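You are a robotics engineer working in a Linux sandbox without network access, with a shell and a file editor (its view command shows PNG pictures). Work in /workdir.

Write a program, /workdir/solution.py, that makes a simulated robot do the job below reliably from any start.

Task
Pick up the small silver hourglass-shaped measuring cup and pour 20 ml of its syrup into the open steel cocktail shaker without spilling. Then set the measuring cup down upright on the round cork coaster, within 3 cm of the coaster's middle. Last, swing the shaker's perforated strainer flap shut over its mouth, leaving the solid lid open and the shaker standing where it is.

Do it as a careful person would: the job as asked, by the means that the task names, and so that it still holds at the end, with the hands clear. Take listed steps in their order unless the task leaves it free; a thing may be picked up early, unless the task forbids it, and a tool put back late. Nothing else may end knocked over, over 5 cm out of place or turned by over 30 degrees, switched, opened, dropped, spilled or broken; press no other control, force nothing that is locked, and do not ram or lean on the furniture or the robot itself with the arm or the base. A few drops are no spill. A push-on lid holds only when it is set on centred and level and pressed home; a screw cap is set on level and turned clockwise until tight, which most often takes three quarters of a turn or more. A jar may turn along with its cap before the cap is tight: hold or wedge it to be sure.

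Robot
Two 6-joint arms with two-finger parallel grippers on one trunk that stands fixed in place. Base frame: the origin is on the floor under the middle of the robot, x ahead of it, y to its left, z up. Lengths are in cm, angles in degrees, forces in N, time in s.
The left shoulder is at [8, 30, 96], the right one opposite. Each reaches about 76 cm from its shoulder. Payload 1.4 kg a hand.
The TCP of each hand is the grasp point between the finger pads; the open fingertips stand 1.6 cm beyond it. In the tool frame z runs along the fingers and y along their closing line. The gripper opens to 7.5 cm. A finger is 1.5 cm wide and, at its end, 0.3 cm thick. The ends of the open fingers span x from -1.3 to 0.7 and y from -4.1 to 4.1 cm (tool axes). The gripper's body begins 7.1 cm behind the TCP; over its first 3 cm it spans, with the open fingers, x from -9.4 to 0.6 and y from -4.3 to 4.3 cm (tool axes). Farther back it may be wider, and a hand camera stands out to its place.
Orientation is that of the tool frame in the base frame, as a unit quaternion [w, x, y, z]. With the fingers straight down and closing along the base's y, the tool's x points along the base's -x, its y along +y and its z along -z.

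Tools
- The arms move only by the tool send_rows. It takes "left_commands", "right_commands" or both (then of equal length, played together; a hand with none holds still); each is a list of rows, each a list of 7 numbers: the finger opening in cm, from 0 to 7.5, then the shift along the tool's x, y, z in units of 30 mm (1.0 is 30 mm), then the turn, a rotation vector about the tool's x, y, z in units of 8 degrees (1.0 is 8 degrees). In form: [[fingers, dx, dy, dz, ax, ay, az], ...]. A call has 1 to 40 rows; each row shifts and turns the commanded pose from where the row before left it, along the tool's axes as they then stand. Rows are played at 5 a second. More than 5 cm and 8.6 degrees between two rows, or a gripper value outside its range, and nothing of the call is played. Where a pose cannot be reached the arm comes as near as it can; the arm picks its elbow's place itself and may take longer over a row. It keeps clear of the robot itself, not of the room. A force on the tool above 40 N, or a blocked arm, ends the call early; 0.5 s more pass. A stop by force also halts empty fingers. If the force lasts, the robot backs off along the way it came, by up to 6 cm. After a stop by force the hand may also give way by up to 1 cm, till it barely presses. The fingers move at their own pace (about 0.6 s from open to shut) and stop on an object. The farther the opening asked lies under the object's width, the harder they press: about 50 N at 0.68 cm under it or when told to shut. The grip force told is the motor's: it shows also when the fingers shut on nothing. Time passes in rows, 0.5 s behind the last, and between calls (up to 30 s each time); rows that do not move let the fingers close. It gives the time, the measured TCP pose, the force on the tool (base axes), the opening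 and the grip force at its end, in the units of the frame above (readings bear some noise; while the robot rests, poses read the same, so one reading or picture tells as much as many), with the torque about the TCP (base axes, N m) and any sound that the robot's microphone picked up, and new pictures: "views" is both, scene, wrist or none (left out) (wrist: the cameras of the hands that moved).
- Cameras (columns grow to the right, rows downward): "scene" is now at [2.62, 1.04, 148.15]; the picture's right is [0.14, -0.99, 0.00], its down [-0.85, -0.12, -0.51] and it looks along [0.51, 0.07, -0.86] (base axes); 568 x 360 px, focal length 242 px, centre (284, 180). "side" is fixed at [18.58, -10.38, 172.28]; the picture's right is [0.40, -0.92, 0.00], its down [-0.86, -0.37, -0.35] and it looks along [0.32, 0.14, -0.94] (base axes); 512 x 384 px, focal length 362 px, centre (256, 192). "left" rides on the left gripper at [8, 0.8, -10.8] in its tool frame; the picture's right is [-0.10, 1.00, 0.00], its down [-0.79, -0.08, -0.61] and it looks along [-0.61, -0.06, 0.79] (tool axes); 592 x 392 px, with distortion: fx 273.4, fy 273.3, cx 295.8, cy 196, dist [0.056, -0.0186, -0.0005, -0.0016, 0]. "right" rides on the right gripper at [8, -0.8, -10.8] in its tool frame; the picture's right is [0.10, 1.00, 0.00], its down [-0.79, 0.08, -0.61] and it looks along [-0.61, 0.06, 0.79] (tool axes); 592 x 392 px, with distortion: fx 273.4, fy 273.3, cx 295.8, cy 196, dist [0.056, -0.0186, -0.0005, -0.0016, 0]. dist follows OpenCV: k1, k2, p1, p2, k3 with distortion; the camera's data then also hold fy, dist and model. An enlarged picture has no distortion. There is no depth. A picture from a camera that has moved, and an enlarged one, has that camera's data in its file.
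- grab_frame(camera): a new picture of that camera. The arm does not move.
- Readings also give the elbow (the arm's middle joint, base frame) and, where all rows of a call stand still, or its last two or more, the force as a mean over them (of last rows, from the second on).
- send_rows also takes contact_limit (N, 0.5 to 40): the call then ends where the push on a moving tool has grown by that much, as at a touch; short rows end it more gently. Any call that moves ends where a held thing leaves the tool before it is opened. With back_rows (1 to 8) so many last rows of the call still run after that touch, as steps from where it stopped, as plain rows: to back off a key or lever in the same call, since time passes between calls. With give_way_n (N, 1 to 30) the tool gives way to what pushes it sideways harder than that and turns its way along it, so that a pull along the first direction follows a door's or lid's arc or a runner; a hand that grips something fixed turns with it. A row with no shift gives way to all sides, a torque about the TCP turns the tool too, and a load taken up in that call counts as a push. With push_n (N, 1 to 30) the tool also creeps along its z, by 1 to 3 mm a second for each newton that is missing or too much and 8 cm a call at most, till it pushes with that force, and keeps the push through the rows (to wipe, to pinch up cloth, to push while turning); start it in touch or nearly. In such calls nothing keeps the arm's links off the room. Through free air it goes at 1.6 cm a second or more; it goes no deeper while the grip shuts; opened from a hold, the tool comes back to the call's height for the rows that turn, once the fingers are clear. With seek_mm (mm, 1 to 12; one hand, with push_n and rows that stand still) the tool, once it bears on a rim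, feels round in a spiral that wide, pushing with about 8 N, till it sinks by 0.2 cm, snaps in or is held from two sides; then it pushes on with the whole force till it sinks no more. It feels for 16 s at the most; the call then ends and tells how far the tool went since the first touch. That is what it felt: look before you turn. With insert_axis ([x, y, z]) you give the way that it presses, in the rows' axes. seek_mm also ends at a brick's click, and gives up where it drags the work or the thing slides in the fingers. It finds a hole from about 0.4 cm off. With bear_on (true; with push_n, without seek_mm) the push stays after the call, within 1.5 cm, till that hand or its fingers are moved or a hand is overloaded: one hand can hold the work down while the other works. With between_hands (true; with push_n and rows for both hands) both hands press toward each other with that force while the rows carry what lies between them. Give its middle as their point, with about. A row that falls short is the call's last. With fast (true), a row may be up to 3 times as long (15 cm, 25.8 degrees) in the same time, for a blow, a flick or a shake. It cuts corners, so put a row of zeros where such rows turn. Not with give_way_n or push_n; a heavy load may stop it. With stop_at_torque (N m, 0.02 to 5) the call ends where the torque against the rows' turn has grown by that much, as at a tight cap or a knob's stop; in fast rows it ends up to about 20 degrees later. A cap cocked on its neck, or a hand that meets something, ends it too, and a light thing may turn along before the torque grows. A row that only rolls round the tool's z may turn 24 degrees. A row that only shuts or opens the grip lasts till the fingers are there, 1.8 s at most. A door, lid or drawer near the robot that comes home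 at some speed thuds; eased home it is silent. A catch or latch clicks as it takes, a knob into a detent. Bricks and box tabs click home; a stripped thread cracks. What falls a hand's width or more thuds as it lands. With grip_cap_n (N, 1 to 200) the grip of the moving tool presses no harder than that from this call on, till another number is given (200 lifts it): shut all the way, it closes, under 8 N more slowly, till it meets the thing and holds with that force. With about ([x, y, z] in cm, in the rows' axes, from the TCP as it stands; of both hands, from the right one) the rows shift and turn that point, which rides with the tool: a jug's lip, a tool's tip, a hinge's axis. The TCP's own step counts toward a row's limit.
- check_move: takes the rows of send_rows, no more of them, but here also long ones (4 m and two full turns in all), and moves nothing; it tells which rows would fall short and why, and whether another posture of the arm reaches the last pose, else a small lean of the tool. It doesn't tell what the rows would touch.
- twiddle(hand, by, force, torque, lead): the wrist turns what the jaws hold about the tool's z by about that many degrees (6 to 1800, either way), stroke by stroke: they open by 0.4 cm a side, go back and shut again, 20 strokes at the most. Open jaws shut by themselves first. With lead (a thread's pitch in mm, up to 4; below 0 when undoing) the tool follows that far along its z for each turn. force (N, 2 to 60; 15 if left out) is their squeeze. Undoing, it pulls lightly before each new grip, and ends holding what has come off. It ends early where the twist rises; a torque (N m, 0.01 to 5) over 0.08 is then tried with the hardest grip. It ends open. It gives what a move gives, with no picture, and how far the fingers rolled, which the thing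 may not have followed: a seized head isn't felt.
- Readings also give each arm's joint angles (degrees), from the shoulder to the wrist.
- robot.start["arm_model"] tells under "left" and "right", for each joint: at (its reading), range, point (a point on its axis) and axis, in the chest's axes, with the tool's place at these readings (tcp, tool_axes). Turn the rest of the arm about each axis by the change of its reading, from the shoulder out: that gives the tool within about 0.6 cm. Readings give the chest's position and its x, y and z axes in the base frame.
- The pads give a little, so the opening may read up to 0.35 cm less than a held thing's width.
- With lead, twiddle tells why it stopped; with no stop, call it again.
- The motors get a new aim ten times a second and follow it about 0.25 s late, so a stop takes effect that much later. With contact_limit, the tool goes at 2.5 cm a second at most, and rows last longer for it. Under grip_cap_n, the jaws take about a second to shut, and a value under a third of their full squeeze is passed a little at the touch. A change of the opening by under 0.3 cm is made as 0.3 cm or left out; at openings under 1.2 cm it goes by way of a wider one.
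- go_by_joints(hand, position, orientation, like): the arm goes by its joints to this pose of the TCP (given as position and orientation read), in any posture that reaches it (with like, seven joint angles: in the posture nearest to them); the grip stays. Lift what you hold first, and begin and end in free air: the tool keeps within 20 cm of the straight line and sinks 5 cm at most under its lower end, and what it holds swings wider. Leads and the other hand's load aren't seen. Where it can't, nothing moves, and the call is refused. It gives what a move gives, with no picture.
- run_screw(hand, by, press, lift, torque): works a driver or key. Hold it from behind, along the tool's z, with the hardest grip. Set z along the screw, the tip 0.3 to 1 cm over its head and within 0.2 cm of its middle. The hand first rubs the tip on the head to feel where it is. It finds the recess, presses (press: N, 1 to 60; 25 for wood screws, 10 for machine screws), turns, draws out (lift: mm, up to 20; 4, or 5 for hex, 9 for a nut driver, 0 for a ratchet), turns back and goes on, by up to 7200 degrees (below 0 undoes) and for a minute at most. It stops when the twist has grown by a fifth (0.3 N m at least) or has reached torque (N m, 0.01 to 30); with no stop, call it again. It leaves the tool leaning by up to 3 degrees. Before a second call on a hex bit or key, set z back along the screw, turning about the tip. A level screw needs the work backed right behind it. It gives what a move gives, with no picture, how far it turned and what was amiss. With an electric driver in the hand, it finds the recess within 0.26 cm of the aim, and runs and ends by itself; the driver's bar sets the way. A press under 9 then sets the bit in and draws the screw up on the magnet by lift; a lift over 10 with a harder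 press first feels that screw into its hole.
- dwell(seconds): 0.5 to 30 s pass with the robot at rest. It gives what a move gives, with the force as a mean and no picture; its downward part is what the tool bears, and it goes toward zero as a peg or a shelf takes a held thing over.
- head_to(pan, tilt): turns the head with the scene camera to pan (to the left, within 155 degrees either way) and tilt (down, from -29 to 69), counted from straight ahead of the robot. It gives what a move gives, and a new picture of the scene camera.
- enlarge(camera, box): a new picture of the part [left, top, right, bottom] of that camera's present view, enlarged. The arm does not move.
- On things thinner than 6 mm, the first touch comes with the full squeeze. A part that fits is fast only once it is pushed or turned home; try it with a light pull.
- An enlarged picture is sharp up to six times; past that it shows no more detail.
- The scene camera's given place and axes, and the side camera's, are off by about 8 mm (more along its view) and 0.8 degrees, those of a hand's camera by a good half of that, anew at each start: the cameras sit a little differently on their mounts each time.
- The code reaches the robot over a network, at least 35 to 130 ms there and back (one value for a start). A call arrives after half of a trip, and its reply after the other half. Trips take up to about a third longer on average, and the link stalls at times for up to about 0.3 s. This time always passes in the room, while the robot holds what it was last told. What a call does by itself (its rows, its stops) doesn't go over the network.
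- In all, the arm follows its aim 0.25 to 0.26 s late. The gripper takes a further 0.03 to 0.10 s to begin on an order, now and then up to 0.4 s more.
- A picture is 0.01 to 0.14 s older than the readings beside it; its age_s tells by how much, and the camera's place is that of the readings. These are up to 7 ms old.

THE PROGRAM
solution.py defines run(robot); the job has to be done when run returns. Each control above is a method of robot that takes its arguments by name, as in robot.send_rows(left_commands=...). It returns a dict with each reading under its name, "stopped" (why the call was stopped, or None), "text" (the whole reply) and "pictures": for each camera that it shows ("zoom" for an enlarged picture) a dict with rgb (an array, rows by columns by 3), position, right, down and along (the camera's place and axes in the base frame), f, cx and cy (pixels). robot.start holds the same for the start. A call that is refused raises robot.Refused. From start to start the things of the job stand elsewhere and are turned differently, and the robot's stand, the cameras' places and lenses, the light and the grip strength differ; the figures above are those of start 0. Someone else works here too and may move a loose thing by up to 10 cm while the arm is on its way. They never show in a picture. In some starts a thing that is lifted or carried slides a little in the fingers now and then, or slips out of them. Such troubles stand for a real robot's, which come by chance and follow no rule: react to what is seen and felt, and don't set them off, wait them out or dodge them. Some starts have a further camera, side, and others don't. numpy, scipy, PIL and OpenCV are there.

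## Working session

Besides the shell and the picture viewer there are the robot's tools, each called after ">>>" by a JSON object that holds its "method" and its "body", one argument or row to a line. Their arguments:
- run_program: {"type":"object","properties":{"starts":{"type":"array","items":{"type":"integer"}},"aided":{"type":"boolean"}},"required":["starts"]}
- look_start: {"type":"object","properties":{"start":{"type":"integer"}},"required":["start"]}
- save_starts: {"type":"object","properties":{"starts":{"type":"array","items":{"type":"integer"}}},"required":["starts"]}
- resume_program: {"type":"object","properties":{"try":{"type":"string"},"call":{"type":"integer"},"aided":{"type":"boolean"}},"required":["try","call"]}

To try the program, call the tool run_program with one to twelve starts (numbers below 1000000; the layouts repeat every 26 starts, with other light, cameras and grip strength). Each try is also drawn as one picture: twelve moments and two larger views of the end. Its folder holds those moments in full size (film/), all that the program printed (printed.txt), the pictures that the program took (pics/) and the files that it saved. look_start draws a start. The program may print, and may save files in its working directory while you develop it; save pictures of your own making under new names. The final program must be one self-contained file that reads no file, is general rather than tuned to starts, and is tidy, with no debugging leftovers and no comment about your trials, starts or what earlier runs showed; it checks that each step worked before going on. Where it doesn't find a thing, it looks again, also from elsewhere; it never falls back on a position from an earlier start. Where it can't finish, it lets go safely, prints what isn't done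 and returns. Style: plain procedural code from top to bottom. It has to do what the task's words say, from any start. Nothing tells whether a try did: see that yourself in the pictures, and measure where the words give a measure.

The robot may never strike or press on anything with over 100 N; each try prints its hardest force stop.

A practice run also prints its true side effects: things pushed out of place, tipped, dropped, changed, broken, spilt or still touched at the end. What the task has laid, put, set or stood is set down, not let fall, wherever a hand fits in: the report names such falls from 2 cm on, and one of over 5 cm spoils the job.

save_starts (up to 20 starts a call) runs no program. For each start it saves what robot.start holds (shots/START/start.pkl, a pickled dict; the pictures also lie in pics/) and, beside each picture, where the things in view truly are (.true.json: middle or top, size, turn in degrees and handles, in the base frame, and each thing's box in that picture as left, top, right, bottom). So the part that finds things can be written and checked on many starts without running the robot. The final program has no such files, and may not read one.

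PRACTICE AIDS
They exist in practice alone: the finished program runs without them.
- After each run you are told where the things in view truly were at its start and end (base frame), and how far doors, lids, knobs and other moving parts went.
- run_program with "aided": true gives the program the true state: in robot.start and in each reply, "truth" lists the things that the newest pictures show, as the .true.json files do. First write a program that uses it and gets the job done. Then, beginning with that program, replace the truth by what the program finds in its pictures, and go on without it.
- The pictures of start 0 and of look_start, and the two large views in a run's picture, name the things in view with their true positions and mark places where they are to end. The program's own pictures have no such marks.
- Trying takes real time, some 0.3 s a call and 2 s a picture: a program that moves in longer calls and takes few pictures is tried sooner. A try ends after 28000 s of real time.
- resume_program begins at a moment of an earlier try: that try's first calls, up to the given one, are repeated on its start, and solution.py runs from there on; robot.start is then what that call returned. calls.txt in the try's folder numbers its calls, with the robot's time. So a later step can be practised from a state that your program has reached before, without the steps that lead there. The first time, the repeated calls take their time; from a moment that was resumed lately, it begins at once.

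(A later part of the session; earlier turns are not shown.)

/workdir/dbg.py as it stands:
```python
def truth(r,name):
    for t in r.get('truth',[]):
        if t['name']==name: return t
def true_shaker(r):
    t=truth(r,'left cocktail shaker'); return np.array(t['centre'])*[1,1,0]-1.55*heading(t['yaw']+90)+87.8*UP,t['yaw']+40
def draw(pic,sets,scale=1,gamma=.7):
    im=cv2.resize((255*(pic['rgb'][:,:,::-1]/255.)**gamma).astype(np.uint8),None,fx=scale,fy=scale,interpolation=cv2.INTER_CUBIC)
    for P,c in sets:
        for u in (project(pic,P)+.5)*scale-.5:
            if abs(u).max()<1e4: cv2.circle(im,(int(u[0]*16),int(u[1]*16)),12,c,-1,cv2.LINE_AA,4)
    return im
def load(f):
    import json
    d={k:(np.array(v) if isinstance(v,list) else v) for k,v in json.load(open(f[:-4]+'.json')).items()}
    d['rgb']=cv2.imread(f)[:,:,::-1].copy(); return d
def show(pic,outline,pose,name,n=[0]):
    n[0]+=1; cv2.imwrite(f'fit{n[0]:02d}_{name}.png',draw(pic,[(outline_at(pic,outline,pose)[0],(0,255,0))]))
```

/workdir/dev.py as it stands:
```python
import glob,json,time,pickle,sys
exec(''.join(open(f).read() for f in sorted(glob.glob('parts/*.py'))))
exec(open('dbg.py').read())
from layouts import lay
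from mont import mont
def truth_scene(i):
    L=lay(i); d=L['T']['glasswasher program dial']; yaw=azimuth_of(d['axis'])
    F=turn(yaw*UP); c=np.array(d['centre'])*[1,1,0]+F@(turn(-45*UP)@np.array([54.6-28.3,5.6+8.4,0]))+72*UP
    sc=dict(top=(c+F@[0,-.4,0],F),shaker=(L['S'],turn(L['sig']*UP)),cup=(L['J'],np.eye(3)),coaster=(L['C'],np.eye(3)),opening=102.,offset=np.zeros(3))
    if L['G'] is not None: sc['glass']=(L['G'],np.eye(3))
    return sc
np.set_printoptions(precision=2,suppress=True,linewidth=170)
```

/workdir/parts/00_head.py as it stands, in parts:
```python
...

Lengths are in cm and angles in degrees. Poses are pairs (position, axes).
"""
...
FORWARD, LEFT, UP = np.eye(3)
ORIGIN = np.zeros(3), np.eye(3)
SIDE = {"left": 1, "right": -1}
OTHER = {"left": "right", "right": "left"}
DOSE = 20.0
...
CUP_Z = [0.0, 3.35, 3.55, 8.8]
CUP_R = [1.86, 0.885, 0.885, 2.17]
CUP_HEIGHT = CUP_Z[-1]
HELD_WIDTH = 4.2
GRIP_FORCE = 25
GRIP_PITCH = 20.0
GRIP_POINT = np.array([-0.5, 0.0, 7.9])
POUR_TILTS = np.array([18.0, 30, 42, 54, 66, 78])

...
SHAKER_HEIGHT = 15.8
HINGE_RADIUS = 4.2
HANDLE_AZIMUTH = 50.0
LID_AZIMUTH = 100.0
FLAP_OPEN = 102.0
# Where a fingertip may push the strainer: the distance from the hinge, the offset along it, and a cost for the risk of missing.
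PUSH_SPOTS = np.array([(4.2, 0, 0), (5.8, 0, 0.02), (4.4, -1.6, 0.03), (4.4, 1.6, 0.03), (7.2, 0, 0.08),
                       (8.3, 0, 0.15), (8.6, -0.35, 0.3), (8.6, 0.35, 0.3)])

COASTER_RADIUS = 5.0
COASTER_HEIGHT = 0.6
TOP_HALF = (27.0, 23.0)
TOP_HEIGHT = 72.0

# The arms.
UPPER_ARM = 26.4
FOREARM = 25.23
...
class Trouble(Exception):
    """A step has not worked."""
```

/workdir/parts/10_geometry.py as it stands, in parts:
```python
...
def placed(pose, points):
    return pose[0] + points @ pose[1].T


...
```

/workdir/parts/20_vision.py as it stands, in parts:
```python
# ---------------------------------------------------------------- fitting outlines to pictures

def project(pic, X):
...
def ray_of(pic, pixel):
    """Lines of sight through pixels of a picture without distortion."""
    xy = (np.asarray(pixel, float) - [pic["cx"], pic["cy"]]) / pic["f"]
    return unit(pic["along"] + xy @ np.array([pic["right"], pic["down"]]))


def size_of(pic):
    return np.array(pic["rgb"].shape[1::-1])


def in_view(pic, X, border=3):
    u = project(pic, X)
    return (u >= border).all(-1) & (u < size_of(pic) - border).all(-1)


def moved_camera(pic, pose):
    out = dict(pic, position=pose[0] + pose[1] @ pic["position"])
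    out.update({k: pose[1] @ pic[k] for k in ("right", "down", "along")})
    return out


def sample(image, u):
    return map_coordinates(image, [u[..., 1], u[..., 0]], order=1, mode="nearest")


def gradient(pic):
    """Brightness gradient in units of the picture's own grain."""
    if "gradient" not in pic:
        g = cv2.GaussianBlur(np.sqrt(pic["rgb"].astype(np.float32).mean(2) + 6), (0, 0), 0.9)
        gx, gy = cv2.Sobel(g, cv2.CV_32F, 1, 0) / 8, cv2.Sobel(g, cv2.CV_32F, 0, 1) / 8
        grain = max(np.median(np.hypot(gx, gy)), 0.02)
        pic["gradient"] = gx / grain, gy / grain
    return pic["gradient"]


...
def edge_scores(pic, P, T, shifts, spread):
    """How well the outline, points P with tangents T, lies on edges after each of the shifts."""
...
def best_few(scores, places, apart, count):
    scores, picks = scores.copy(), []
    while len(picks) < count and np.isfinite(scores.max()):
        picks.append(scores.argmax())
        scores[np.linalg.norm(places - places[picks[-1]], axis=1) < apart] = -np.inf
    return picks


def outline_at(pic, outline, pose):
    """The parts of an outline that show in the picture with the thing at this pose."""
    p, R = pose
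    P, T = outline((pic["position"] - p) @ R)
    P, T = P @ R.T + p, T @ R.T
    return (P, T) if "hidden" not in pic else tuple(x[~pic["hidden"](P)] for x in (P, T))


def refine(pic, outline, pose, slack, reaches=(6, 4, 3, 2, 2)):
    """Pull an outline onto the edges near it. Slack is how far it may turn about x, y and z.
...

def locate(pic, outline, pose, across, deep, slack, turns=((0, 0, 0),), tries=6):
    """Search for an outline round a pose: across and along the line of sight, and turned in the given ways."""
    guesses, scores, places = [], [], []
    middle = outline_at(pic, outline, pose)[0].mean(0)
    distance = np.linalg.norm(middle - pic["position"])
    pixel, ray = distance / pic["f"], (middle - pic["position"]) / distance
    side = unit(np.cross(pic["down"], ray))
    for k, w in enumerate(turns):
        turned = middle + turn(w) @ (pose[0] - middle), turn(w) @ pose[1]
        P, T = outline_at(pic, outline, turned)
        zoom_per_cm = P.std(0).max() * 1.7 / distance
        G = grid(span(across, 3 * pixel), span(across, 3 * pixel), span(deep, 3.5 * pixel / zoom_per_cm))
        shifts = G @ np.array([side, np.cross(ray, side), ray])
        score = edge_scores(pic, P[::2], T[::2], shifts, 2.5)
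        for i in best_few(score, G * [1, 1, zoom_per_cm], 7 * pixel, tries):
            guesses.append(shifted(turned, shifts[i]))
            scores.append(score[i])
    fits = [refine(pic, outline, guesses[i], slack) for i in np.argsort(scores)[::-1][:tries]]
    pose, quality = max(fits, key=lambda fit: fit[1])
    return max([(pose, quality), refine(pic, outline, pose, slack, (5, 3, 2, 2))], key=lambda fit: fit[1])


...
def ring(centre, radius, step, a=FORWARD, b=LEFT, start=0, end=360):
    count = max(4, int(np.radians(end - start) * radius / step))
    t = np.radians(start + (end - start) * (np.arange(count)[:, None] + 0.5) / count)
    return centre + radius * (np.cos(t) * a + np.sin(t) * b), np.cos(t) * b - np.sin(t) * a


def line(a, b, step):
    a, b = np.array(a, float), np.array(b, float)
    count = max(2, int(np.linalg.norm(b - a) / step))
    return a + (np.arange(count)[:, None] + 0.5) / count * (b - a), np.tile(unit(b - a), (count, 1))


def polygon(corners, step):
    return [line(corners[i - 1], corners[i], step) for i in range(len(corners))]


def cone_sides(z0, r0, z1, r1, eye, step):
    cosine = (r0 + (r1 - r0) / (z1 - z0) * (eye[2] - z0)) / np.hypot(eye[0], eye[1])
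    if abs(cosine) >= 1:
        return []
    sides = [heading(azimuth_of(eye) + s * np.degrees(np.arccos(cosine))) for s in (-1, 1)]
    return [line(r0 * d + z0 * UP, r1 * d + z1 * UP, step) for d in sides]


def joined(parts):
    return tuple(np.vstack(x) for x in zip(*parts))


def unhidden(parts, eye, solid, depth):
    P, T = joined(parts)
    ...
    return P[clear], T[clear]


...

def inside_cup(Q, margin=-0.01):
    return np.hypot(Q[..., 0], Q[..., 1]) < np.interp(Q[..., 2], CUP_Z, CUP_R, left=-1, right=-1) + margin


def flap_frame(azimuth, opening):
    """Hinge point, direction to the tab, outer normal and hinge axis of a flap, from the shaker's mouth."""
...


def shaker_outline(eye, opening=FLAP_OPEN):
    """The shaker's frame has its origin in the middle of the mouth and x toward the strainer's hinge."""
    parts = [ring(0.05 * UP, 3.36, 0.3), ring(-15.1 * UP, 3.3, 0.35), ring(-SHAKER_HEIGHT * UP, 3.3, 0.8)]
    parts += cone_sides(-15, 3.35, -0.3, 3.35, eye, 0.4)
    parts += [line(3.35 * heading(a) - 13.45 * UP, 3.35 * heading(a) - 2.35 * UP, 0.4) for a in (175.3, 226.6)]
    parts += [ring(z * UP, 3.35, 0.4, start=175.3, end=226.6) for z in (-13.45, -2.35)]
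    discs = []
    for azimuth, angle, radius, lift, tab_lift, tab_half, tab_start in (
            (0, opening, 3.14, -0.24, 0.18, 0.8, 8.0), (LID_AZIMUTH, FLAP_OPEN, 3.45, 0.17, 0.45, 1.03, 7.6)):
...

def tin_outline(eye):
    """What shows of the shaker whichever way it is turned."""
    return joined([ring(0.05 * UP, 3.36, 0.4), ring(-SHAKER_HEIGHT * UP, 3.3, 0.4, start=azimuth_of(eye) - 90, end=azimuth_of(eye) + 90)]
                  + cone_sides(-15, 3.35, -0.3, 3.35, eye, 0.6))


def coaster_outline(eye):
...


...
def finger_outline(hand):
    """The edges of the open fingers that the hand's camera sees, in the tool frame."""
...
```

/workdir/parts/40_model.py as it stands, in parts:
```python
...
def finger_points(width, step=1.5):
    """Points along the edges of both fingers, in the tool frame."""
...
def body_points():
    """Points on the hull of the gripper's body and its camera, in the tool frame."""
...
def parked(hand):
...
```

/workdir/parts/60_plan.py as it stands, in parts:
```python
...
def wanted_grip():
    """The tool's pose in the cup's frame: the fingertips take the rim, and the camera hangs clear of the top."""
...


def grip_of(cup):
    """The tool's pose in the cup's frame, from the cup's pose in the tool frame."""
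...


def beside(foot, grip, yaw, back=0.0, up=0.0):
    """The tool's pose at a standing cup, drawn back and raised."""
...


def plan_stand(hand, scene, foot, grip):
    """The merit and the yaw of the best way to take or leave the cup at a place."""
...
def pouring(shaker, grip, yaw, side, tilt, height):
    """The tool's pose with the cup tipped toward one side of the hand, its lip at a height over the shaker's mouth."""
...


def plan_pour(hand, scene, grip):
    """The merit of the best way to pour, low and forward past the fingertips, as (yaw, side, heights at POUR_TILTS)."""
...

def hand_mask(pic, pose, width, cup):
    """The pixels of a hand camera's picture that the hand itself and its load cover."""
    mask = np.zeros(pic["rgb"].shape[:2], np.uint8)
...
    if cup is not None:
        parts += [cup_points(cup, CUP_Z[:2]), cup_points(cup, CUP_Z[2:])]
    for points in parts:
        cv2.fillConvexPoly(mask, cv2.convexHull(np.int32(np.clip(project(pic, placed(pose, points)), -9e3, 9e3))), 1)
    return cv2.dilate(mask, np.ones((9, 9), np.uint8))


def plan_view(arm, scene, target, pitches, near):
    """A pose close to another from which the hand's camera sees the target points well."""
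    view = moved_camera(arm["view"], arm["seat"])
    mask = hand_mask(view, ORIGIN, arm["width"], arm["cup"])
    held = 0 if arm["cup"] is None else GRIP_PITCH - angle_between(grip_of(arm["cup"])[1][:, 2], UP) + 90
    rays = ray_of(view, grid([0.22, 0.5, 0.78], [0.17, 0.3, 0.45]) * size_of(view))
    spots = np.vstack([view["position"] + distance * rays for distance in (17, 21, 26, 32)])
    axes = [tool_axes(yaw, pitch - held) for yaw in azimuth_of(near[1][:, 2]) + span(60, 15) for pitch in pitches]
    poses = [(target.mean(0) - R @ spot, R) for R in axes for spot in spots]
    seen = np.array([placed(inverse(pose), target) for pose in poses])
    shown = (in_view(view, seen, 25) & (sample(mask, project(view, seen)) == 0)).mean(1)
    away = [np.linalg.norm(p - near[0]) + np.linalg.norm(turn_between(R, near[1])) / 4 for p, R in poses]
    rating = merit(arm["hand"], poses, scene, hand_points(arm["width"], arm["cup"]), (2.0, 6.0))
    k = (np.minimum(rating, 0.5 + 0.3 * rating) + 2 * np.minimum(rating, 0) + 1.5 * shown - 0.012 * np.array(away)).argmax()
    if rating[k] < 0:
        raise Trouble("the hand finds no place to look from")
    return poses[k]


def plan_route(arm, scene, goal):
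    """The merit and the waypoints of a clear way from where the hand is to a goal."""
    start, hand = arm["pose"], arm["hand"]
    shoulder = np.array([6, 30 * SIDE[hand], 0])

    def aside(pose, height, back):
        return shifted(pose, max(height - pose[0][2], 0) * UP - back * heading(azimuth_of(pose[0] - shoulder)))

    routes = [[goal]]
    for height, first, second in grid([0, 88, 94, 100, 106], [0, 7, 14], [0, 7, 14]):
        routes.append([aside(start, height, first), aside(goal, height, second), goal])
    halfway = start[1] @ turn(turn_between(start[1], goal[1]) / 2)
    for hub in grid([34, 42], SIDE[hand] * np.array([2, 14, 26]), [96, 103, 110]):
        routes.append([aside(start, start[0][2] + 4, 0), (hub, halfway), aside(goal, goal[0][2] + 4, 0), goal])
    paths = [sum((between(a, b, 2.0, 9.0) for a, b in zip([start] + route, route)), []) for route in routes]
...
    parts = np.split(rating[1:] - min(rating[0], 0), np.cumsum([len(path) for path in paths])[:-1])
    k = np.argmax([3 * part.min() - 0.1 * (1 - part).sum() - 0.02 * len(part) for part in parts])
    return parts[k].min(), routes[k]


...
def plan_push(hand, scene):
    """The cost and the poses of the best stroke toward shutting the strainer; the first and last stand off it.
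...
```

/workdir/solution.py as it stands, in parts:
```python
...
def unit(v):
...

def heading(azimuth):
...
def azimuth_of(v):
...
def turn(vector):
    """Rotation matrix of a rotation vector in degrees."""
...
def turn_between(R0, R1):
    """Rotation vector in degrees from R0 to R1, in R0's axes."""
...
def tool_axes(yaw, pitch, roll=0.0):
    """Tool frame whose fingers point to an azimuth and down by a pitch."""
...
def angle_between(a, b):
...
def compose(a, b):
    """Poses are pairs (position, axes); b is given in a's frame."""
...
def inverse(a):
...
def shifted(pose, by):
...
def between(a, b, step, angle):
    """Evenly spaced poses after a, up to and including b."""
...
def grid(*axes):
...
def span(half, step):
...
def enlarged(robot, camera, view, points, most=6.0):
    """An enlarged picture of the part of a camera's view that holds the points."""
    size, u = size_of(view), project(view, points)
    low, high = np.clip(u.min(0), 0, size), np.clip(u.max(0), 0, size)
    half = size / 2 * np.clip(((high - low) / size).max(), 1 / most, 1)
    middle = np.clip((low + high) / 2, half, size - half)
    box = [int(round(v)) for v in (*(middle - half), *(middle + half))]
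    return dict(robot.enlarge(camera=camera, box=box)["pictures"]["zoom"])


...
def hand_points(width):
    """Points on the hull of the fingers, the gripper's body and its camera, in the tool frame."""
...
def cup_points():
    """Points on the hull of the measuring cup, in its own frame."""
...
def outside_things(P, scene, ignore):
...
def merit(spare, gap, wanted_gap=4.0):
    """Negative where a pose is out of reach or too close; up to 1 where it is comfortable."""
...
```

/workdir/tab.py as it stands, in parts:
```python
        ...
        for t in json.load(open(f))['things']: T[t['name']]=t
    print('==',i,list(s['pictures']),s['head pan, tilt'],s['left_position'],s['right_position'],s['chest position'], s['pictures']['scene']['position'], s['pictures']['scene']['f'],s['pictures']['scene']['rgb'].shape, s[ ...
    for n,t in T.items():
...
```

```bash
cd /workdir; python3 - <<'EOF'
s=open('parts/20_vision.py').read()
s=s.replace('''    u = project(pic, X)
    return (u >= border).all(-1) & (u < size_of(pic) - border).all(-1)
''','''    u = project(pic, X)
    inside = (u >= border).all(-1) & (u < size_of(pic) - border).all(-1)
    return inside & (sample(pic["mask"], u) == 0) if "mask" in pic else inside
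''')
s=s.replace('''        pic["gradient"] = gx / grain, gy / grain
''','''        pic["gradient"] = [a * (1 - pic.get("mask", 0)) / grain for a in (gx, gy)]
''')
s=s.replace('''    P, T = P @ R.T + p, T @ R.T
    return (P, T) if "hidden" not in pic else tuple(x[~pic["hidden"](P)] for x in (P, T))
''','''    return P @ R.T + p, T @ R.T
''')
a=s.index('def shaker_outline'); b=s.index('def tin_outline')
s=s[:a]+'''def flap_parts(azimuth, opening):
    """The outlines of a flap's disc and of its tab."""
    radius, lift, tab_lift, tab_half, tab_start = LID_SHAPE if azimuth else STRAINER_SHAPE
    hinge, up, normal, axis = flap_frame(azimuth, opening)
    corners = (tab_start, -1), (tab_start, 1), (9.4, 1), (9.4, -1)
    tab = polygon([hinge + tab_lift * normal + u * up + s * tab_half * axis for u, s in corners], 0.3)
    return [ring(hinge + HINGE_RADIUS * up + lift * normal, radius, 0.3, up, axis), joined(tab)]


def inside_shaker(Q, opening):
    z, radial, lateral = Q[..., 2], Q @ heading(HANDLE_AZIMUTH), np.abs(Q @ heading(HANDLE_AZIMUTH + 90))
    inside = (Q[..., 0] ** 2 + Q[..., 1] ** 2 < 3.3 ** 2) & (z < -0.3)
    for far, half, _, high in HANDLE_BLOCKS:
        inside |= (radial > 3.5) & (radial < far - 0.03) & (lateral < half - 0.03) & (z < high - 0.03)
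    for azimuth, angle, (radius, lift, *_) in (0, opening, STRAINER_SHAPE), (LID_AZIMUTH, FLAP_OPEN, LID_SHAPE):
        hinge, up, normal, _ = flap_frame(azimuth, angle)
        d = Q - (hinge + HINGE_RADIUS * up + lift * normal)
        inside |= (np.abs(d @ normal) < 0.11) & (np.einsum("...k,...k->...", d, d) < (radius - 0.3) ** 2)
    return inside


def shaker_outline(eye, opening=FLAP_OPEN):
    """The shaker's frame has its origin in the middle of the mouth and x toward the strainer's hinge."""
    parts = [ring(0.05 * UP, 3.36, 0.3), ring(-15.1 * UP, 3.3, 0.35), ring(-SHAKER_HEIGHT * UP, 3.3, 0.8)]
    parts += cone_sides(-15, 3.35, -0.3, 3.35, eye, 0.4) + flap_parts(0, opening) + flap_parts(LID_AZIMUTH, FLAP_OPEN)
    parts += [line(3.35 * heading(a) - 13.45 * UP, 3.35 * heading(a) - 2.35 * UP, 0.4) for a in (175.3, 226.6)]
    parts += [ring(z * UP, 3.35, 0.4, start=175.3, end=226.6) for z in (-13.45, -2.35)]
    out, side = heading(HANDLE_AZIMUTH), heading(HANDLE_AZIMUTH + 90)
    for far, half, low, high in HANDLE_BLOCKS:
        corners = np.array([r * out + s * half * side for r, s in ((3.45, -1), (far, -1), (far, 1), (3.45, 1))])
        parts += polygon(corners + high * UP, 0.5) + [line(c + low * UP, c + high * UP, 0.5) for c in corners]
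    return unhidden(parts, eye, lambda Q: inside_shaker(Q, opening), 16)


'''+s[b:]
s=s.replace('''def inside_cup(Q, margin=-0.01):
    return np.hypot(Q[..., 0], Q[..., 1]) < np.interp(Q[..., 2], CUP_Z, CUP_R, left=-1, right=-1) + margin''','''def inside_cup(Q):
    return np.hypot(Q[..., 0], Q[..., 1]) < np.interp(Q[..., 2], CUP_Z, CUP_R, left=-1, right=-1) - 0.01''')
s=s.rstrip()+'''


def outline_of(scene, name):
    return {"cup": cup_outline, "coaster": coaster_outline, "glass": glass_outline,
            "shaker": lambda eye: shaker_outline(eye, scene["opening"])}[name]


# ---------------------------------------------------------------- reading the syrup's level and the strainer's angle


def peak_of(values, places):
    k = values.argmax()
    weights = np.maximum(values - values[k] / 2, 0) * (np.abs(np.arange(len(values)) - k) < 7)
    return weights @ places / max(weights.sum(), 1e-9), values[k]


def syrup_level(pic, cup):
    """The height in the cup at which its far inner wall turns dark, and the strength of that edge."""
    eye = placed(inverse(cup), pic["position"])
    z = np.arange(8.5, 3.6, -0.02)
    around = np.array([heading(azimuth_of(-eye) + a) for a in span(50, 2)])
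    wall = (np.interp(z, CUP_Z, CUP_R) - 0.06)[:, None, None] * around + z[:, None, None] * UP
    shade = sample(np.log(pic["rgb"].mean(2) + 10), project(pic, placed(cup, wall)))
    return peak_of(np.median(shade[:-8] - shade[8:], 1), z[4:-4])


def strainer_angle(pic, shaker):
    """The angle at which the strainer's disc and tab lie best on edges, and how well they do."""
    eye, angles, scores = placed(inverse(shaker), pic["position"]), np.arange(-2, 107, 1.0), []
    shifts = grid(span(0.1, 0.1), span(0.1, 0.1), [0.0])
    for angle in angles:
        score = 0
        for part in flap_parts(0, angle):
            P, T = unhidden([part], eye, lambda Q: inside_shaker(Q, angle), 16)
            if len(P):
                share = len(P) / max(len(P), 0.6 * len(part[0]))
                score = score + share * edge_scores(pic, placed(shaker, P), T @ shaker[1].T, shifts, 1.2) / 2
        scores.append(np.max(score))
    return max(angles[np.argmax(scores)], 0), max(scores)


'''
open('parts/20_vision.py','w').write(s)

s=open('parts/00_head.py').read()
s=s.replace('FLAP_OPEN = 102.0\n','''FLAP_OPEN = 102.0
# A flap's radius, its disc's and its tab's offset from the hinge, the tab's half width and where it begins.
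STRAINER_SHAPE = 3.14, -0.24, 0.18, 0.8, 8.0
LID_SHAPE = 3.45, 0.17, 0.45, 1.03, 7.6
# The handle's blocks: outer radius, half width, lower and upper end.
HANDLE_BLOCKS = (6.55, 2.0, -SHAKER_HEIGHT, -6.05), (6.05, 1.65, -6.05, -1.1)
''')
s=s.replace('\n# The arms.','''# For each thing: its origin's height over the top, the height and radius of a ball round it, and the least quality of a fit.
THINGS = {"shaker": (SHAKER_HEIGHT, -3.0, 14.5, 0.35), "cup": (0.0, 4.4, 7.0, 0.53),
          "coaster": (COASTER_HEIGHT, 0.0, 7.5, 0.55), "glass": (0.0, 3.0, 6.5, 0.5)}

# The arms.''')
open('parts/00_head.py','w').write(s)

s=open('parts/60_plan.py').read()
a=s.index('def hand_mask'); b=s.index('def plan_view')
mask=s[a:b]; s=s[:a]+s[b:]
s=s.replace('''    mask = hand_mask(view, ORIGIN, arm["width"], arm["cup"])
''','''    view = masked(view, ORIGIN, arm["width"], arm["cup"])
''').replace('(in_view(view, seen, 25) & (sample(mask, project(view, seen)) == 0)).mean(1)','in_view(view, seen, 25).mean(1)')
s=s.replace('''    rating = merit(hand, [start] + sum(paths, []), scene, hand_points(arm["width"], arm["cup"]), (1.2, 5.5))
    parts = np.split(rating[1:] - min(rating[0], 0), np.cumsum([len(path) for path in paths])[:-1])
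''','''    rating = merit(hand, [start] + sum(paths, []), scene, hand_points(arm["width"], arm["cup"]), (1.2, 5.5))
    parts = np.split(rating[1:] - min(rating[0], rating[-1], 0), np.cumsum([len(path) for path in paths])[:-1])
''')
s=s.replace('''def plan_route(''','''def plan_show(arm, scene, eye):
    """A pose at which the head's camera looks into the upright cup, past the hand and the arm."""
    hand, grip, points = arm["hand"], grip_of(arm["cup"]), hand_points(arm["width"], arm["cup"])
    options = grid([26, 29, 32, 35], SIDE[hand] * np.array([-8, -3, 2, 7]), [86, 90, 94], span(120, 15))
    poses = [beside((option[:3], np.eye(3)), grip, option[3]) for option in options]
    mouths = options[:, :3] + CUP_HEIGHT * UP
    rays = unit(eye - mouths)
    body = np.array([placed(pose, body_points()) for pose in poses])
    off_line = np.linalg.norm(np.cross(body - mouths[:, None], rays[:, None]), axis=-1).min(1)
    rating = np.minimum(merit(hand, poses, scene, points, (2.0, 6.0)), (off_line - 2.5) / 3)
    k = (np.minimum(rating, 0.6) - np.degrees(np.arccos(rays[:, 2])) / 25).argmax()
    if rating[k] < 0:
        raise Trouble("the cup can't be held under the head's camera")
    return poses[k]


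def plan_rest(scene, hands):
    """A free place on the worktop where these hands can leave and take the cup."""
    spots = [compose(scene["top"], (spot, np.eye(3)))[0] for spot in grid(span(20, 5), span(15, 5), [0.0])]
    spots = [(spot, np.eye(3)) for spot in spots if outside_things(spot + 3 * UP, scene, ("top",)) > 6
             and np.linalg.norm(spot - scene["coaster"][0]) > COASTER_RADIUS + 4]
    return max(spots, key=lambda spot: min(plan_stand(hand, scene, spot, wanted_grip())[0] for hand in hands))


def plan_clearing(hand, scene, pose):
    """A pose in free air, from which the shut fingers come straight to a pose near the shaker."""
    back = -pose[1][:, 2]
    ways = unit(grid([0, 0.5, 1], [0, 1], [-1, 0, 1])[3:] @ np.array([UP, back, unit(np.cross(UP, back))]))
    poses = [shifted(pose, way * distance) for way in ways for distance in (1.5, 3, 4.5, 6)]
    cost = np.exp(-5 * np.maximum(merit(hand, poses, scene, hand_points(0), (0.3, 3.5)), -3))
    return poses[4 * cost.reshape(-1, 4).sum(1).argmin() + 3]


def plan_route(''')
open('parts/60_plan.py','w').write(s.rstrip()+'\n\n\n')
EOF
cat > parts/30_arm.py <<'EOF'
# ---------------------------------------------------------------- moving


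def read_pose(reply, hand):
    w, x, y, z = reply[hand + "_orientation"]
    return np.array(reply[hand + "_position"], float), Rotation.from_quat([x, y, z, w]).as_matrix()


def new_arm(robot, hand):
    """What is known of an arm. Its camera's true seat is taken from where the fingers show."""
    pose = read_pose(robot.start, hand)
    view = moved_camera(robot.start["pictures"][hand], inverse(pose))
    seat, quality = locate(dict(view), finger_outline(hand), ORIGIN, 1.6, 3.0, [0.3] * 3)
    return {"hand": hand, "aim": pose, "pose": pose, "lead": ORIGIN, "opening": 7.5, "width": 7.5, "cup": None,
            "way_back": [], "view": view, "seat": inverse(seat) if quality > 0.45 else ORIGIN}


def rows_along(start, poses, opening):
    rows = []
    for pose in poses:
        shift, twist = (pose[0] - start[0]) @ start[1], turn_between(start[1], pose[1])
        rows.append([float(v) for v in (opening, *(shift / 3), *(twist / 8))])
        start = pose
    return rows


def play(robot, arm, poses, **options):
    """Go through poses, one a row, and check that the arm got there."""
    hand = arm["hand"]
    for first in range(0, len(poses), 40):
        part = poses[first:first + 40]
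        reply = robot.send_rows(**{hand + "_commands": rows_along(arm["aim"], part, arm["opening"])}, **options)
        arm["aim"], arm["pose"], arm["width"] = part[-1], read_pose(reply, hand), reply[hand + "_gripper_width"]
        LOG("rows", hand, len(part), reply)
        if (reply["stopped"] or np.linalg.norm(arm["pose"][0] - arm["aim"][0]) > 3.5
                or np.linalg.norm(turn_between(arm["pose"][1], arm["aim"][1])) > 8):
            arm["aim"], arm["lead"] = arm["pose"], ORIGIN
            raise Trouble(f"the {hand} arm didn't get through: {reply['stopped'] or 'it fell short'}")


def move(robot, arm, waypoints, step=2.0, angle=6.0, rest=1):
    """Go on straight lines through waypoints, with a gentle start and stop. The aim leads as last trimmed."""
    poses = [arm["aim"]]
    for p, R in waypoints:
        poses += between(poses[-1], (p + arm["lead"][0], arm["lead"][1] @ R), step / 4, angle / 4)
    marks, last = [0], len(poses) - 1
    while marks[-1] < last:
        marks.append(marks[-1] + min(4, len(marks), (last - marks[-1] + 2) // 2, last - marks[-1]))
    play(robot, arm, [poses[k] for k in marks[1:]] + poses[-1:] * rest)


def trim(robot, arm, goal, within=0.25, angle=1.0):
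    """Let the aim lead by as much as the soft joints leave the hand short of its goal."""
    for _ in range(4):
        miss, twist = goal[0] - arm["pose"][0], goal[1] @ turn_between(arm["pose"][1], goal[1])
        if np.linalg.norm(miss) < within and np.linalg.norm(twist) < angle:
            return
        lead = arm["lead"][0] + 0.8 * miss, turn_between(np.eye(3), arm["lead"][1]) + 0.8 * twist
        arm["lead"] = np.clip(lead[0], -1.8, 1.8), turn(np.clip(lead[1], -3, 3))
        move(robot, arm, [goal])


def go_to(robot, arm, goal, step=1.2, **exactness):
    move(robot, arm, [goal], step)
    trim(robot, arm, goal, **exactness)


def press_down(robot, arm, height):
    """Sink in small steps till the hand stops following; that should be with the TCP near this height."""
    heights = [arm["pose"][0][2]]
    while heights[-1] > height - 2.0:
        play(robot, arm, [shifted(arm["aim"], -0.3 * UP)] * 2)
        heights.append(arm["pose"][0][2])
        steps = 3 if heights[-1] < height + 0.7 else 6
        if len(heights) > steps and heights[-steps - 1] - heights[-1] < 0.1 * steps:
            LOG("pressed", np.array(heights) - height)
            return play(robot, arm, [shifted(arm["aim"], 0.15 * steps * UP)] * 2)
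    raise Trouble("the hand found nothing to bear on")


def set_fingers(robot, arm, opening, rows=4, **options):
    if opening != arm["opening"]:
        arm["opening"] = opening
        play(robot, arm, [arm["aim"]] * rows, **options)


EOF
cat > parts/50_survey.py <<'EOF'
# ---------------------------------------------------------------- looking


def ball(centre, radius):
    return centre + radius * unit(grid([-1.0, 0, 1], [-1.0, 0, 1], [-1.0, 1]))


def round_about(name, place, more=0.0):
    _, middle, radius, _ = THINGS[name]
    return ball(place + middle * UP, radius + more)


def enlarged(robot, camera, view, points):
    """An enlarged picture of the part of a camera's view that holds the points."""
    size, u = size_of(view), project(view, points)
    low, high = np.clip(u.min(0), 0, size), np.clip(u.max(0), 0, size)
    half = size / 2 * np.clip(((high - low) / size).max(), 1 / 6, 1)
    middle = np.clip((low + high) / 2, half, size - half)
    box = [int(round(v)) for v in (*(middle - half), *(middle + half))]
    return dict(robot.enlarge(camera=camera, box=box)["pictures"]["zoom"])


def turn_head(robot, direction):
    tilt = np.clip(angle_between(direction, UP) - 90, -25, 68)
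    return dict(robot.head_to(pan=float(azimuth_of(direction)), tilt=float(tilt))["pictures"]["scene"])


def head_picture(robot, scene, points):
    """An enlarged picture of the head's camera, with its offset from the hands' readings allowed for."""
    pic = enlarged(robot, "scene", scene["view"], points - scene["offset"])
    return moved_camera(pic, (scene["offset"], np.eye(3)))


def hand_picture(robot, arm, points):
    """An enlarged picture of a hand's camera, with its seat allowed for."""
    seated = compose(arm["pose"], arm["seat"])
    pic = enlarged(robot, arm["hand"], moved_camera(arm["view"], seated), points)
    return moved_camera(pic, compose(seated, inverse(arm["pose"])))


def masked(pic, pose, width, cup):
    """A picture of a hand's camera, with the pixels marked that the hand itself and its load cover."""
    mask = np.zeros(pic["rgb"].shape[:2], np.uint8)
    parts = np.split(finger_points(width), 2) + [body_points()[:42]]
    if cup is not None:
        parts += [cup_points(cup, CUP_Z[:2]), cup_points(cup, CUP_Z[2:])]
    for points in parts:
        pixels = np.clip(project(pic, placed(pose, points)), -9e3, 9e3)
        cv2.fillConvexPoly(mask, cv2.convexHull(np.int32(pixels)), 1)
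    return dict(pic, mask=cv2.dilate(mask, np.ones((7, 7), np.uint8)))


def cork_patches(pic):
    """Where a coaster would lie, for each patch of cork colour; the largest first."""
    rgb = cv2.GaussianBlur(pic["rgb"].astype(np.float32), (0, 0), 1.2) + 20
    yellow = (np.minimum(rgb[..., 0], rgb[..., 1]) - rgb[..., 2]) / rgb.sum(2)
    _, labels, stats, _ = cv2.connectedComponentsWithStats(np.uint8(yellow - np.median(yellow) > 0.052))
    places = []
    for k in np.argsort(-stats[1:, 4])[:3] + 1:
        rays = ray_of(pic, np.argwhere(labels == k)[:, ::-1])
        if len(rays) > 60:
            half_angle = 2 * np.sqrt(np.linalg.eigvalsh(np.cov(rays.T))[-1])
            places.append(pic["position"] + unit(rays.mean(0)) * COASTER_RADIUS / half_angle)
    return places


def fit_top(pic, coaster):
    """The pose of the worktop on which the coaster lies, and the quality of the fit."""
    level, guesses = coaster - COASTER_HEIGHT * UP, []
    places = grid(span(TOP_HALF[0] - 2, 1.5), span(TOP_HALF[1] - 2, 1.5), [0.0])
    for yaw in azimuth_of(coaster) + span(100, 4):
        R = turn(yaw * UP)
        P, T = outline_at(pic, top_outline, (level, R))
        scores = edge_scores(pic, P[::2], T[::2], places @ R.T, 3.5)
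        guesses.append((scores.max(), (level + R @ places[scores.argmax()], R)))
    guesses.sort(key=lambda guess: -guess[0])
    return best_fit(locate(pic, top_outline, pose, 3, 5, [0.01, 0.01, 3]) for _, pose in guesses[:4])


def find_top(robot):
    """Look round for the coaster and the worktop under it, and begin the scene with that."""
    pan, tilt = robot.start["head pan, tilt"]
    for by_pan, by_tilt in (0, 0), (30, 0), (-30, 0), (0, -20), (60, -10), (-60, -10):
        view = turn_head(robot, tool_axes(pan + by_pan, tilt + by_tilt)[:, 2])
        for place in cork_patches(view):
            top, quality = fit_top(view, place)
            if quality > 0.5:
                view = turn_head(robot, top[0] * [0.8, 0.8, 1] - view["position"])
                top, _ = locate(enlarged(robot, "scene", view, over_top(top)), top_outline, top, 2, 3, [0.01, 0.01, 3])
                offset = (TOP_HEIGHT - top[0][2]) * UP
                return {"view": view, "offset": offset, "top": shifted(top, offset), "opening": FLAP_OPEN}
    raise Trouble("the worktop with the coaster is nowhere to be seen")


def over_top(top):
    return placed(top, grid([-TOP_HALF[0], TOP_HALF[0]], [-TOP_HALF[1], TOP_HALF[1]], [0, 24]))


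def likely_places(pic, scene, name):
    """Where on the worktop a thing may stand, the likeliest first. A known one has not gone far."""
    outline, top = tin_outline if name == "shaker" else outline_of(scene, name), scene["top"]
    shifts = grid(span(4.6, 0.45), span(4.6, 0.45), [0.0]) @ top[1].T
    tiles = placed(top, grid(np.arange(-22.5, 23, 9), np.arange(-18, 19, 9), [THINGS[name][0]]))
    scores = np.hstack([edge_scores(pic, *outline_at(pic, outline, (tile, np.eye(3))), shifts, 1.5) for tile in tiles])
    places = (tiles[:, None] + shifts).reshape(-1, 3)
    if name in scene:
        scores[np.linalg.norm(places - scene[name][0], axis=1) > 15] = -np.inf
    return places[best_few(scores, places, 3, 2 if name in scene else 4)]


def fit_thing(pic, scene, name, place):
    """The pose of an upright thing near a place on the worktop, and the quality of the fit."""
    outline = outline_of(scene, name)
    if name == "shaker":
        shifts, guesses = grid(span(1.8, 0.2), span(1.8, 0.2), [0.0]), []
        for R in (turn(azimuth * UP) for azimuth in range(0, 360, 12)):
            scores = edge_scores(pic, *outline_at(pic, outline, (place, R)), shifts, 2.0)
            guesses.append((scores.max(), (place + shifts[scores.argmax()], R)))
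        guesses.sort(key=lambda guess: -guess[0])
        pose, quality = best_fit(refine(pic, outline, pose, [0.01, 0.01, 8]) for _, pose in guesses[:3])
    else:
        pose, quality = locate(pic, outline, (place, np.eye(3)), 1.5, 2.5, [0.01] * 3)
    height = place[2]
    if name == "cup" and "coaster" in scene and np.linalg.norm(place - scene["coaster"][0]) < COASTER_RADIUS:
        height += COASTER_HEIGHT
    ray = outline_at(pic, outline, pose)[0].mean(0) - pic["position"]
    return shifted(pose, ray * (height - pose[0][2]) / ray[2]), quality


def survey(take, scene, names):
    """Search the worktop for things, in pictures got by take(points). Those that don't show keep their last place.

    Gives for each thing that shows how far it is from there.
    """
    wide, found = take(over_top(scene["top"])), {}
    for name in names:
        for place in likely_places(wide, scene, name):
            pose, quality = fit_thing(take(round_about(name, place)), scene, name, place)
            LOG("survey", name, pose[0], quality)
            if quality > THINGS[name][3]:
                found[name] = np.linalg.norm(pose[0] - scene[name][0]) if name in scene else 0.0
                scene[name] = pose
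                break
    return found


def look_over(robot, scene, names):
    return survey(lambda points: head_picture(robot, scene, points), scene, names)


def sight(robot, arm, scene, name, reach):
    """Fit a thing in the hand's camera and bring the scene into line with it. False if it doesn't show there."""
    pic = masked(hand_picture(robot, arm, round_about(name, scene[name][0], reach - 1.5)), arm["pose"], arm["width"], arm["cup"])
    leans = [a * pic["along"] for a in ((0, -3, 3) if reach > 2 else (0,))]
    slack = [min(reach, 3)] * 2 + [3 if name == "shaker" else 0.01]
    pose, quality = locate(pic, outline_of(scene, name), scene[name], reach, reach, slack, leans)
    by = pose[0] - scene[name][0]
    LOG("sight", name, by, quality, pic, outline_of(scene, name), pose)
    if quality < 0.75 * THINGS[name][3] or np.linalg.norm(by) > 1.5 * reach:
        return False
    scene.update({key: shifted(scene[key], by) for key in ("top", *THINGS) if key in scene})
    scene[name], scene["offset"] = pose, scene["offset"] + by
    return True


def check_grip(robot, arm):
    """Make sure that the cup is between the fingers, and find how it sits there."""
    if not HELD_WIDTH - 0.8 < arm["width"] < HELD_WIDTH + 0.4:
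        raise Trouble("the cup isn't held by its rim")
    cup = compose(arm["pose"], arm["cup"])
    pic = masked(hand_picture(robot, arm, ball(placed(cup, 4.4 * UP), 5.5)), arm["pose"], arm["width"], None)
    fit, quality = refine(pic, cup_outline, cup, [4, 4, 4])
    if quality < 0.55:
        swings = [a * arm["pose"][1][:, 1] for a in span(16, 8)]
        fit, quality = best_fit([(fit, quality), locate(pic, cup_outline, cup, 1.8, 3.0, [6, 6, 6], swings)])
    LOG("grip", compose(inverse(arm["pose"]), fit), quality, pic, cup_outline, fit)
    if quality < 0.35:
        raise Trouble("the cup doesn't show between the fingers")
    arm["cup"] = compose(inverse(arm["pose"]), fit)


EOF
python3 - <<'EOF'
s=open('/workdir/parts/20_vision.py').read()
s=s.replace('''    fits = [refine(pic, outline, guesses[i], slack) for i in np.argsort(scores)[::-1][:tries]]
    pose, quality = max(fits, key=lambda fit: fit[1])
    return max([(pose, quality), refine(pic, outline, pose, slack, (5, 3, 2, 2))], key=lambda fit: fit[1])
''','''    pose, quality = best_fit(refine(pic, outline, guesses[i], slack) for i in np.argsort(scores)[::-1][:tries])
    return best_fit([(pose, quality), refine(pic, outline, pose, slack, (5, 3, 2, 2))])
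''').replace('''def locate(''','''def best_fit(fits):
    return max(fits, key=lambda fit: fit[1])


def locate(''')
open('/workdir/parts/20_vision.py','w').write(s)
EOF
cat > parts/70_job.py <<'EOF'
# ---------------------------------------------------------------- the steps of the job


def travel(robot, arm, scene, goal):
    rating, route = plan_route(arm, scene, goal)
    LOG("route", rating, len(route), goal)
    if rating < -0.1:
        raise Trouble(f"the {arm['hand']} hand has no clear way")
    arm["lead"], arm["way_back"] = ORIGIN, []
    move(robot, arm, route, step=3.0 if arm["cup"] is None else 2.0)


def park(robot, arm, scene):
    if np.linalg.norm(arm["pose"][0] - parked(arm["hand"])[0]) > 3:
        travel(robot, arm, scene, parked(arm["hand"]))


def standing(scene):
    return [name for name in THINGS if name in scene]


def find_things(robot, arms, scene, needed):
    """Find the things with the head's camera and, where that fails, from each hand."""
    missing = set(needed) - set(look_over(robot, scene, dict.fromkeys([*standing(scene), *needed, "glass"])))
    for arm in arms.values():
        if missing:
            lookout = parked(arm["hand"])[0] + 14 * UP
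            toward = scene["top"][0] - lookout
            move(robot, arm, [(lookout, parked(arm["hand"])[1]), (lookout, tool_axes(azimuth_of(toward), 75))])
            for name in missing:
                scene.pop(name, None)
            missing -= set(survey(lambda points: hand_picture(robot, arm, points), scene, missing))
            move(robot, arm, [(lookout, parked(arm["hand"])[1]), parked(arm["hand"])])
    if missing:
        raise Trouble(f"can't find the {' or the '.join(missing)}")


def undisturbed(robot, scene, names):
    """Check that nobody has moved the things. Gives the names of those that the head's camera sees."""
    found = look_over(robot, scene, names)
    for name, distance in found.items():
        if distance > 2.0:
            raise Trouble(f"the {name} has been moved")
    return found


def confirm(robot, arm, scene, name):
    """On arriving before a thing: see that all stands as planned, and take its exact place from the hand."""
    undisturbed(robot, scene, standing(scene))
    if not sight(robot, arm, scene, name, 4.0):
        raise Trouble(f"the hand's camera doesn't find the {name}")


def choose_hand(scene, poured):
    """The hand that is best for all that is left to do with the cup, or else for the next step."""
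    grip, ratings = wanted_grip(), {}
    for hand in SIDE:
        steps = [plan_stand(hand, scene, scene["cup"], grip)[0], plan_stand(hand, scene, scene["coaster"], grip)[0]]
        if not poured:
            steps.insert(1, plan_pour(hand, scene, grip)[0])
        ratings[hand] = max(min(steps), 0) + min(*steps[:2], 0.02) + 0.01 * sum(np.maximum(steps, 0))
        LOG("hand", hand, np.array(steps))
    return max(ratings, key=ratings.get)


def pick_up(robot, arm, scene):
    grip = wanted_grip()
    rating, yaw = plan_stand(arm["hand"], scene, scene["cup"], grip)
    if rating < -0.1:
        raise Trouble("the cup is out of reach")
    set_fingers(robot, arm, 7.5)
    travel(robot, arm, scene, beside(scene["cup"], grip, yaw, 9, 5))
    confirm(robot, arm, scene, "cup")
    arm["way_back"] = [beside(scene["cup"], grip, yaw, 4.5, 1.5), beside(scene["cup"], grip, yaw, 9, 5)]
    for back, up, within in (4.5, 1.5, 0.4), (0, 0.2, 0.25):
        go_to(robot, arm, beside(scene["cup"], grip, yaw, back, up), within=within, angle=1.5)
        if not sight(robot, arm, scene, "cup", 1.5):
            raise Trouble("the cup has gone from before the fingers")
    go_to(robot, arm, beside(scene["cup"], grip, yaw), within=0.2, angle=1.5)
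    set_fingers(robot, arm, 0.0, 8, grip_cap_n=GRIP_FORCE)
    arm["cup"] = compose(inverse(arm["pose"]), scene["cup"])
    check_grip(robot, arm)
    arm["way_back"] = []
    move(robot, arm, [beside(scene.pop("cup"), grip, yaw, 0, 5)], step=0.8)
    check_grip(robot, arm)


def volume_at(level):
    return float(np.interp(level, LEVELS, VOLUMES))


def tilt_leaving(volume):
    return float(np.interp(volume, KEPT[::-1], KEPT_TILTS[::-1]))


def cup_content(robot, scene, cup, slack):
    """The syrup in the cup, in ml, as the head's camera sees it; None if its edge doesn't show."""
    volumes = []
    for _ in range(3):
        pic = head_picture(robot, scene, round_about("cup", cup[0]))
        cup, quality = locate(pic, cup_outline, cup, slack, slack, [slack, slack, 0.01])
        level, strength = syrup_level(pic, cup)
        LOG("level", level, strength, quality, pic, cup_outline, cup)
        if quality > 0.4 and strength > 0.2:
            volumes.append(volume_at(level))
    return float(np.median(volumes)) if volumes else None


def tipped(arm, scene, plan, tilt):
    yaw, side, heights = plan
    height = np.interp(tilt, [0, *POUR_TILTS], [heights[0] + 1, *heights])
    return pouring(scene["shaker"], grip_of(arm["cup"]), yaw, side, tilt, height)


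def pour(robot, arm, scene, tilt):
    """Tip the cup over the shaker's mouth up to a tilt, as the hand's camera measures it against the shaker."""
    plan = plan_pour(arm["hand"], scene, grip_of(arm["cup"]))[1]
    target = placed(scene["shaker"], shaker_outline(np.array([0, 0, 50.0]))[0][::6])
    travel(robot, arm, scene, plan_view(arm, scene, target, [GRIP_PITCH], tipped(arm, scene, plan, 0)))
    check_grip(robot, arm)
    confirm(robot, arm, scene, "shaker")
    rating, plan = plan_pour(arm["hand"], scene, grip_of(arm["cup"]))
    LOG("pour", rating, np.hstack(plan))
    if rating < -0.15:
        raise Trouble("the shaker is out of reach")
    travel(robot, arm, scene, shifted(tipped(arm, scene, plan, 0), 1.5 * UP))
    check_grip(robot, arm)
    now = 0
    for stop, angle in (POUR_TILTS[0], 4.0), (40, 1.5), (tilt - 8, 1.5), (tilt - 1.5, 1.2):
        arm["way_back"] = [tipped(arm, scene, plan, t) for t in np.linspace(now, 0, 6)]
        move(robot, arm, [tipped(arm, scene, plan, t) for t in np.linspace(now, stop, 5)[1:]], 0.8, angle)
        now = stop
        seen_from_above = stop == POUR_TILTS[0] and undisturbed(robot, scene, ["shaker"])
        check_grip(robot, arm)
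        if not (sight(robot, arm, scene, "shaker", 2.0) or seen_from_above or stop > POUR_TILTS[0]):
            raise Trouble("the shaker doesn't show under the cup")
        go_to(robot, arm, tipped(arm, scene, plan, now), within=0.5, angle=1.5)
        LOG("tilt", now, angle_between(compose(arm["pose"], arm["cup"])[1][:, 2], scene["shaker"][1][:, 2]))
    go_to(robot, arm, tipped(arm, scene, plan, tilt), within=0.6, angle=0.7)
    play(robot, arm, [arm["aim"]] * 20)
    LOG("tilt", tilt, angle_between(compose(arm["pose"], arm["cup"])[1][:, 2], scene["shaker"][1][:, 2]))
    move(robot, arm, [tipped(arm, scene, plan, t) for t in np.linspace(tilt, 0, 8)[1:]], 1.2, 4.0)
    move(robot, arm, [shifted(tipped(arm, scene, plan, 0), 1.5 * UP)])
    arm["way_back"] = []


def show_cup(robot, arm, scene):
    travel(robot, arm, scene, plan_show(arm, scene, scene["view"]["position"]))
    check_grip(robot, arm)


def standing_grip(arm):
    """The grip on the cup; if the cup has swung in the fingers, one that keeps the hand's camera off the top."""
    grip = grip_of(arm["cup"])
    short = max(GRIP_PITCH - 3 - (angle_between(grip[1][:, 2], UP) - 90), 0)
    return compose((np.zeros(3), turn(short * LEFT)), grip)


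def set_down(robot, arm, scene, foot):
    rating, yaw = plan_stand(arm["hand"], scene, foot, standing_grip(arm))
    if rating < -0.15:
        raise Trouble("the place for the cup is out of reach")
    travel(robot, arm, scene, beside(foot, standing_grip(arm), yaw, 0, 5))
    check_grip(robot, arm)
    undisturbed(robot, scene, ["coaster"])
    grip = standing_grip(arm)
    arm["way_back"] = [beside(foot, grip, yaw, 0, 5)]
    go_to(robot, arm, beside(foot, grip, yaw, 0, 1.8), within=0.4)
    press_down(robot, arm, beside(foot, grip, yaw)[0][2])
    scene["cup"] = compose(arm["pose"], arm["cup"])[0], foot[1]
    arm["cup"], arm["way_back"] = None, []
    set_fingers(robot, arm, 7.5)
    move(robot, arm, [beside(scene["cup"], grip, yaw, *offset) for offset in ((4.5, 1.5), (9, 5))], step=1.2)


def put_on_coaster(robot, arm, scene):
    grip = standing_grip(arm)
    near = beside(scene["coaster"], grip, plan_stand(arm["hand"], scene, scene["coaster"], grip)[1], 5, 5)
    target = placed(scene["coaster"], coaster_outline(None)[0][::4])
    travel(robot, arm, scene, plan_view(arm, scene, target, GRIP_PITCH + np.array([10, 20]), near))
    check_grip(robot, arm)
    confirm(robot, arm, scene, "coaster")
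    set_down(robot, arm, scene, scene["coaster"])


def read_opening(robot, scene):
    """Measure the strainer's angle with the head's camera."""
    pic = head_picture(robot, scene, ball(scene["shaker"][0] + 2 * UP, 10))
    shaker, _ = locate(pic, outline_of(scene, "shaker"), scene["shaker"], 1.0, 1.0, [1, 1, 2])
    angle, score = strainer_angle(pic, shaker)
    LOG("opening", angle, score, pic, lambda eye: shaker_outline(eye, angle), shaker)
    scene["opening"] = angle


def push_strainer(robot, arms, scene):
    """One stroke of the shut fingers that swings the strainer toward the mouth."""
    plans = {hand: plan_push(hand, scene) for hand in SIDE}
    hand = min(plans, key=lambda hand: plans[hand][0])
    arm = arms[hand]
    set_fingers(robot, arm, 0.0, 6)
    target = placed(scene["shaker"], shaker_outline(np.array([0, 0, 50.0]), scene["opening"])[0][::6])
    pitch = angle_between(plans[hand][1][0][1][:, 2], UP) - 90
    travel(robot, arm, scene, plan_view(arm, scene, target, pitch + np.array([0, 10, 20]), plans[hand][1][0]))
    confirm(robot, arm, scene, "shaker")
    cost, poses, end = plan_push(hand, scene)
    LOG("push", hand, cost, end, *DBG)
    if cost > 25:
        raise Trouble("the strainer is out of reach")
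    poses = [plan_clearing(hand, scene, poses[0]), *poses, plan_clearing(hand, dict(scene, opening=end), poses[-1])]
    stroke = [compose(inverse(scene["shaker"]), pose) for pose in poses]
    travel(robot, arm, scene, poses[0])
    trim(robot, arm, poses[0], 0.4)
    seen_from_above = "shaker" in look_over(robot, dict(scene), ["shaker"])
    if not (sight(robot, arm, scene, "shaker", 1.5) or seen_from_above):
        raise Trouble("the shaker has gone from before the fingers")
    poses = [compose(scene["shaker"], pose) for pose in stroke]
    for k, pose in enumerate(poses[1:-2], 1):
        arm["way_back"] = poses[:k][::-1]
        go_to(robot, arm, pose, 0.8, within=0.35, angle=2.0)
    if end == 0:
        press_down(robot, arm, poses[-3][0][2])
    scene["opening"], arm["way_back"] = end, []
    move(robot, arm, poses[-2:], step=0.8)
    park(robot, arm, scene)


def recover(robot, arms, scene):
    """After a trouble: back out of any tight place, let go of what isn't held well, and clear the view."""
    for arm in arms.values():
        if arm["cup"] is not None:
            try:
                check_grip(robot, arm)
            except Trouble:
                arm["cup"] = None
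                set_fingers(robot, arm, 7.5)
        way_back, arm["way_back"] = arm["way_back"], []
        if way_back:
            move(robot, arm, way_back, 1.2, 4.0)
        if arm["cup"] is None:
            park(robot, arm, scene)
        else:
            show_cup(robot, arm, scene)


def holder(arms):
    return next((arm for arm in arms.values() if arm["cup"] is not None), None)


def take_cup(robot, arms, scene, poured):
    """Have the cup in a hand that reaches where it is to go next. It changes hands by way of the worktop."""
    def rating(hand):
        return plan_stand(hand, scene, scene["coaster"], wanted_grip())[0] if poured else plan_pour(hand, scene, wanted_grip())[0]

    arm = holder(arms)
    if arm and rating(arm["hand"]) < min(rating(OTHER[arm["hand"]]), 0):
        set_down(robot, arm, scene, plan_rest(scene, SIDE))
        park(robot, arm, scene)
        find_things(robot, arms, scene, ["cup"])
    if not holder(arms):
        pick_up(robot, arms[choose_hand(scene, poured)], scene)
    return holder(arms)


def pour_dose(robot, arms, scene, job):
    if "keep" not in job:
        content = cup_content(robot, scene, scene["cup"], 0.5)
        if content is None:
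            raise Trouble("the syrup's level doesn't show")
        job["keep"] = job["aim"] = content - DOSE
    arm = take_cup(robot, arms, scene, False)
    pour(robot, arm, scene, tilt_leaving(job["aim"]))
    show_cup(robot, arm, scene)
    left = cup_content(robot, scene, compose(arm["pose"], arm["cup"]), 3.0)
    LOG("left", left, job["keep"])
    if left is not None and left > job["keep"] + 2.0:
        job["aim"] -= 0.7 * (left - job["keep"])
        raise Trouble(f"{left - job['keep']:.1f} ml are still to be poured")


def leave_cup(robot, arms, scene, job):
    if holder(arms) or off_centre(scene) > 2.0:
        arm = take_cup(robot, arms, scene, True)
        put_on_coaster(robot, arm, scene)
        park(robot, arm, scene)
        find_things(robot, arms, scene, ["coaster", "cup"])
    if off_centre(scene) > 2.0:
        raise Trouble("the cup stands off the coaster's middle")


def off_centre(scene):
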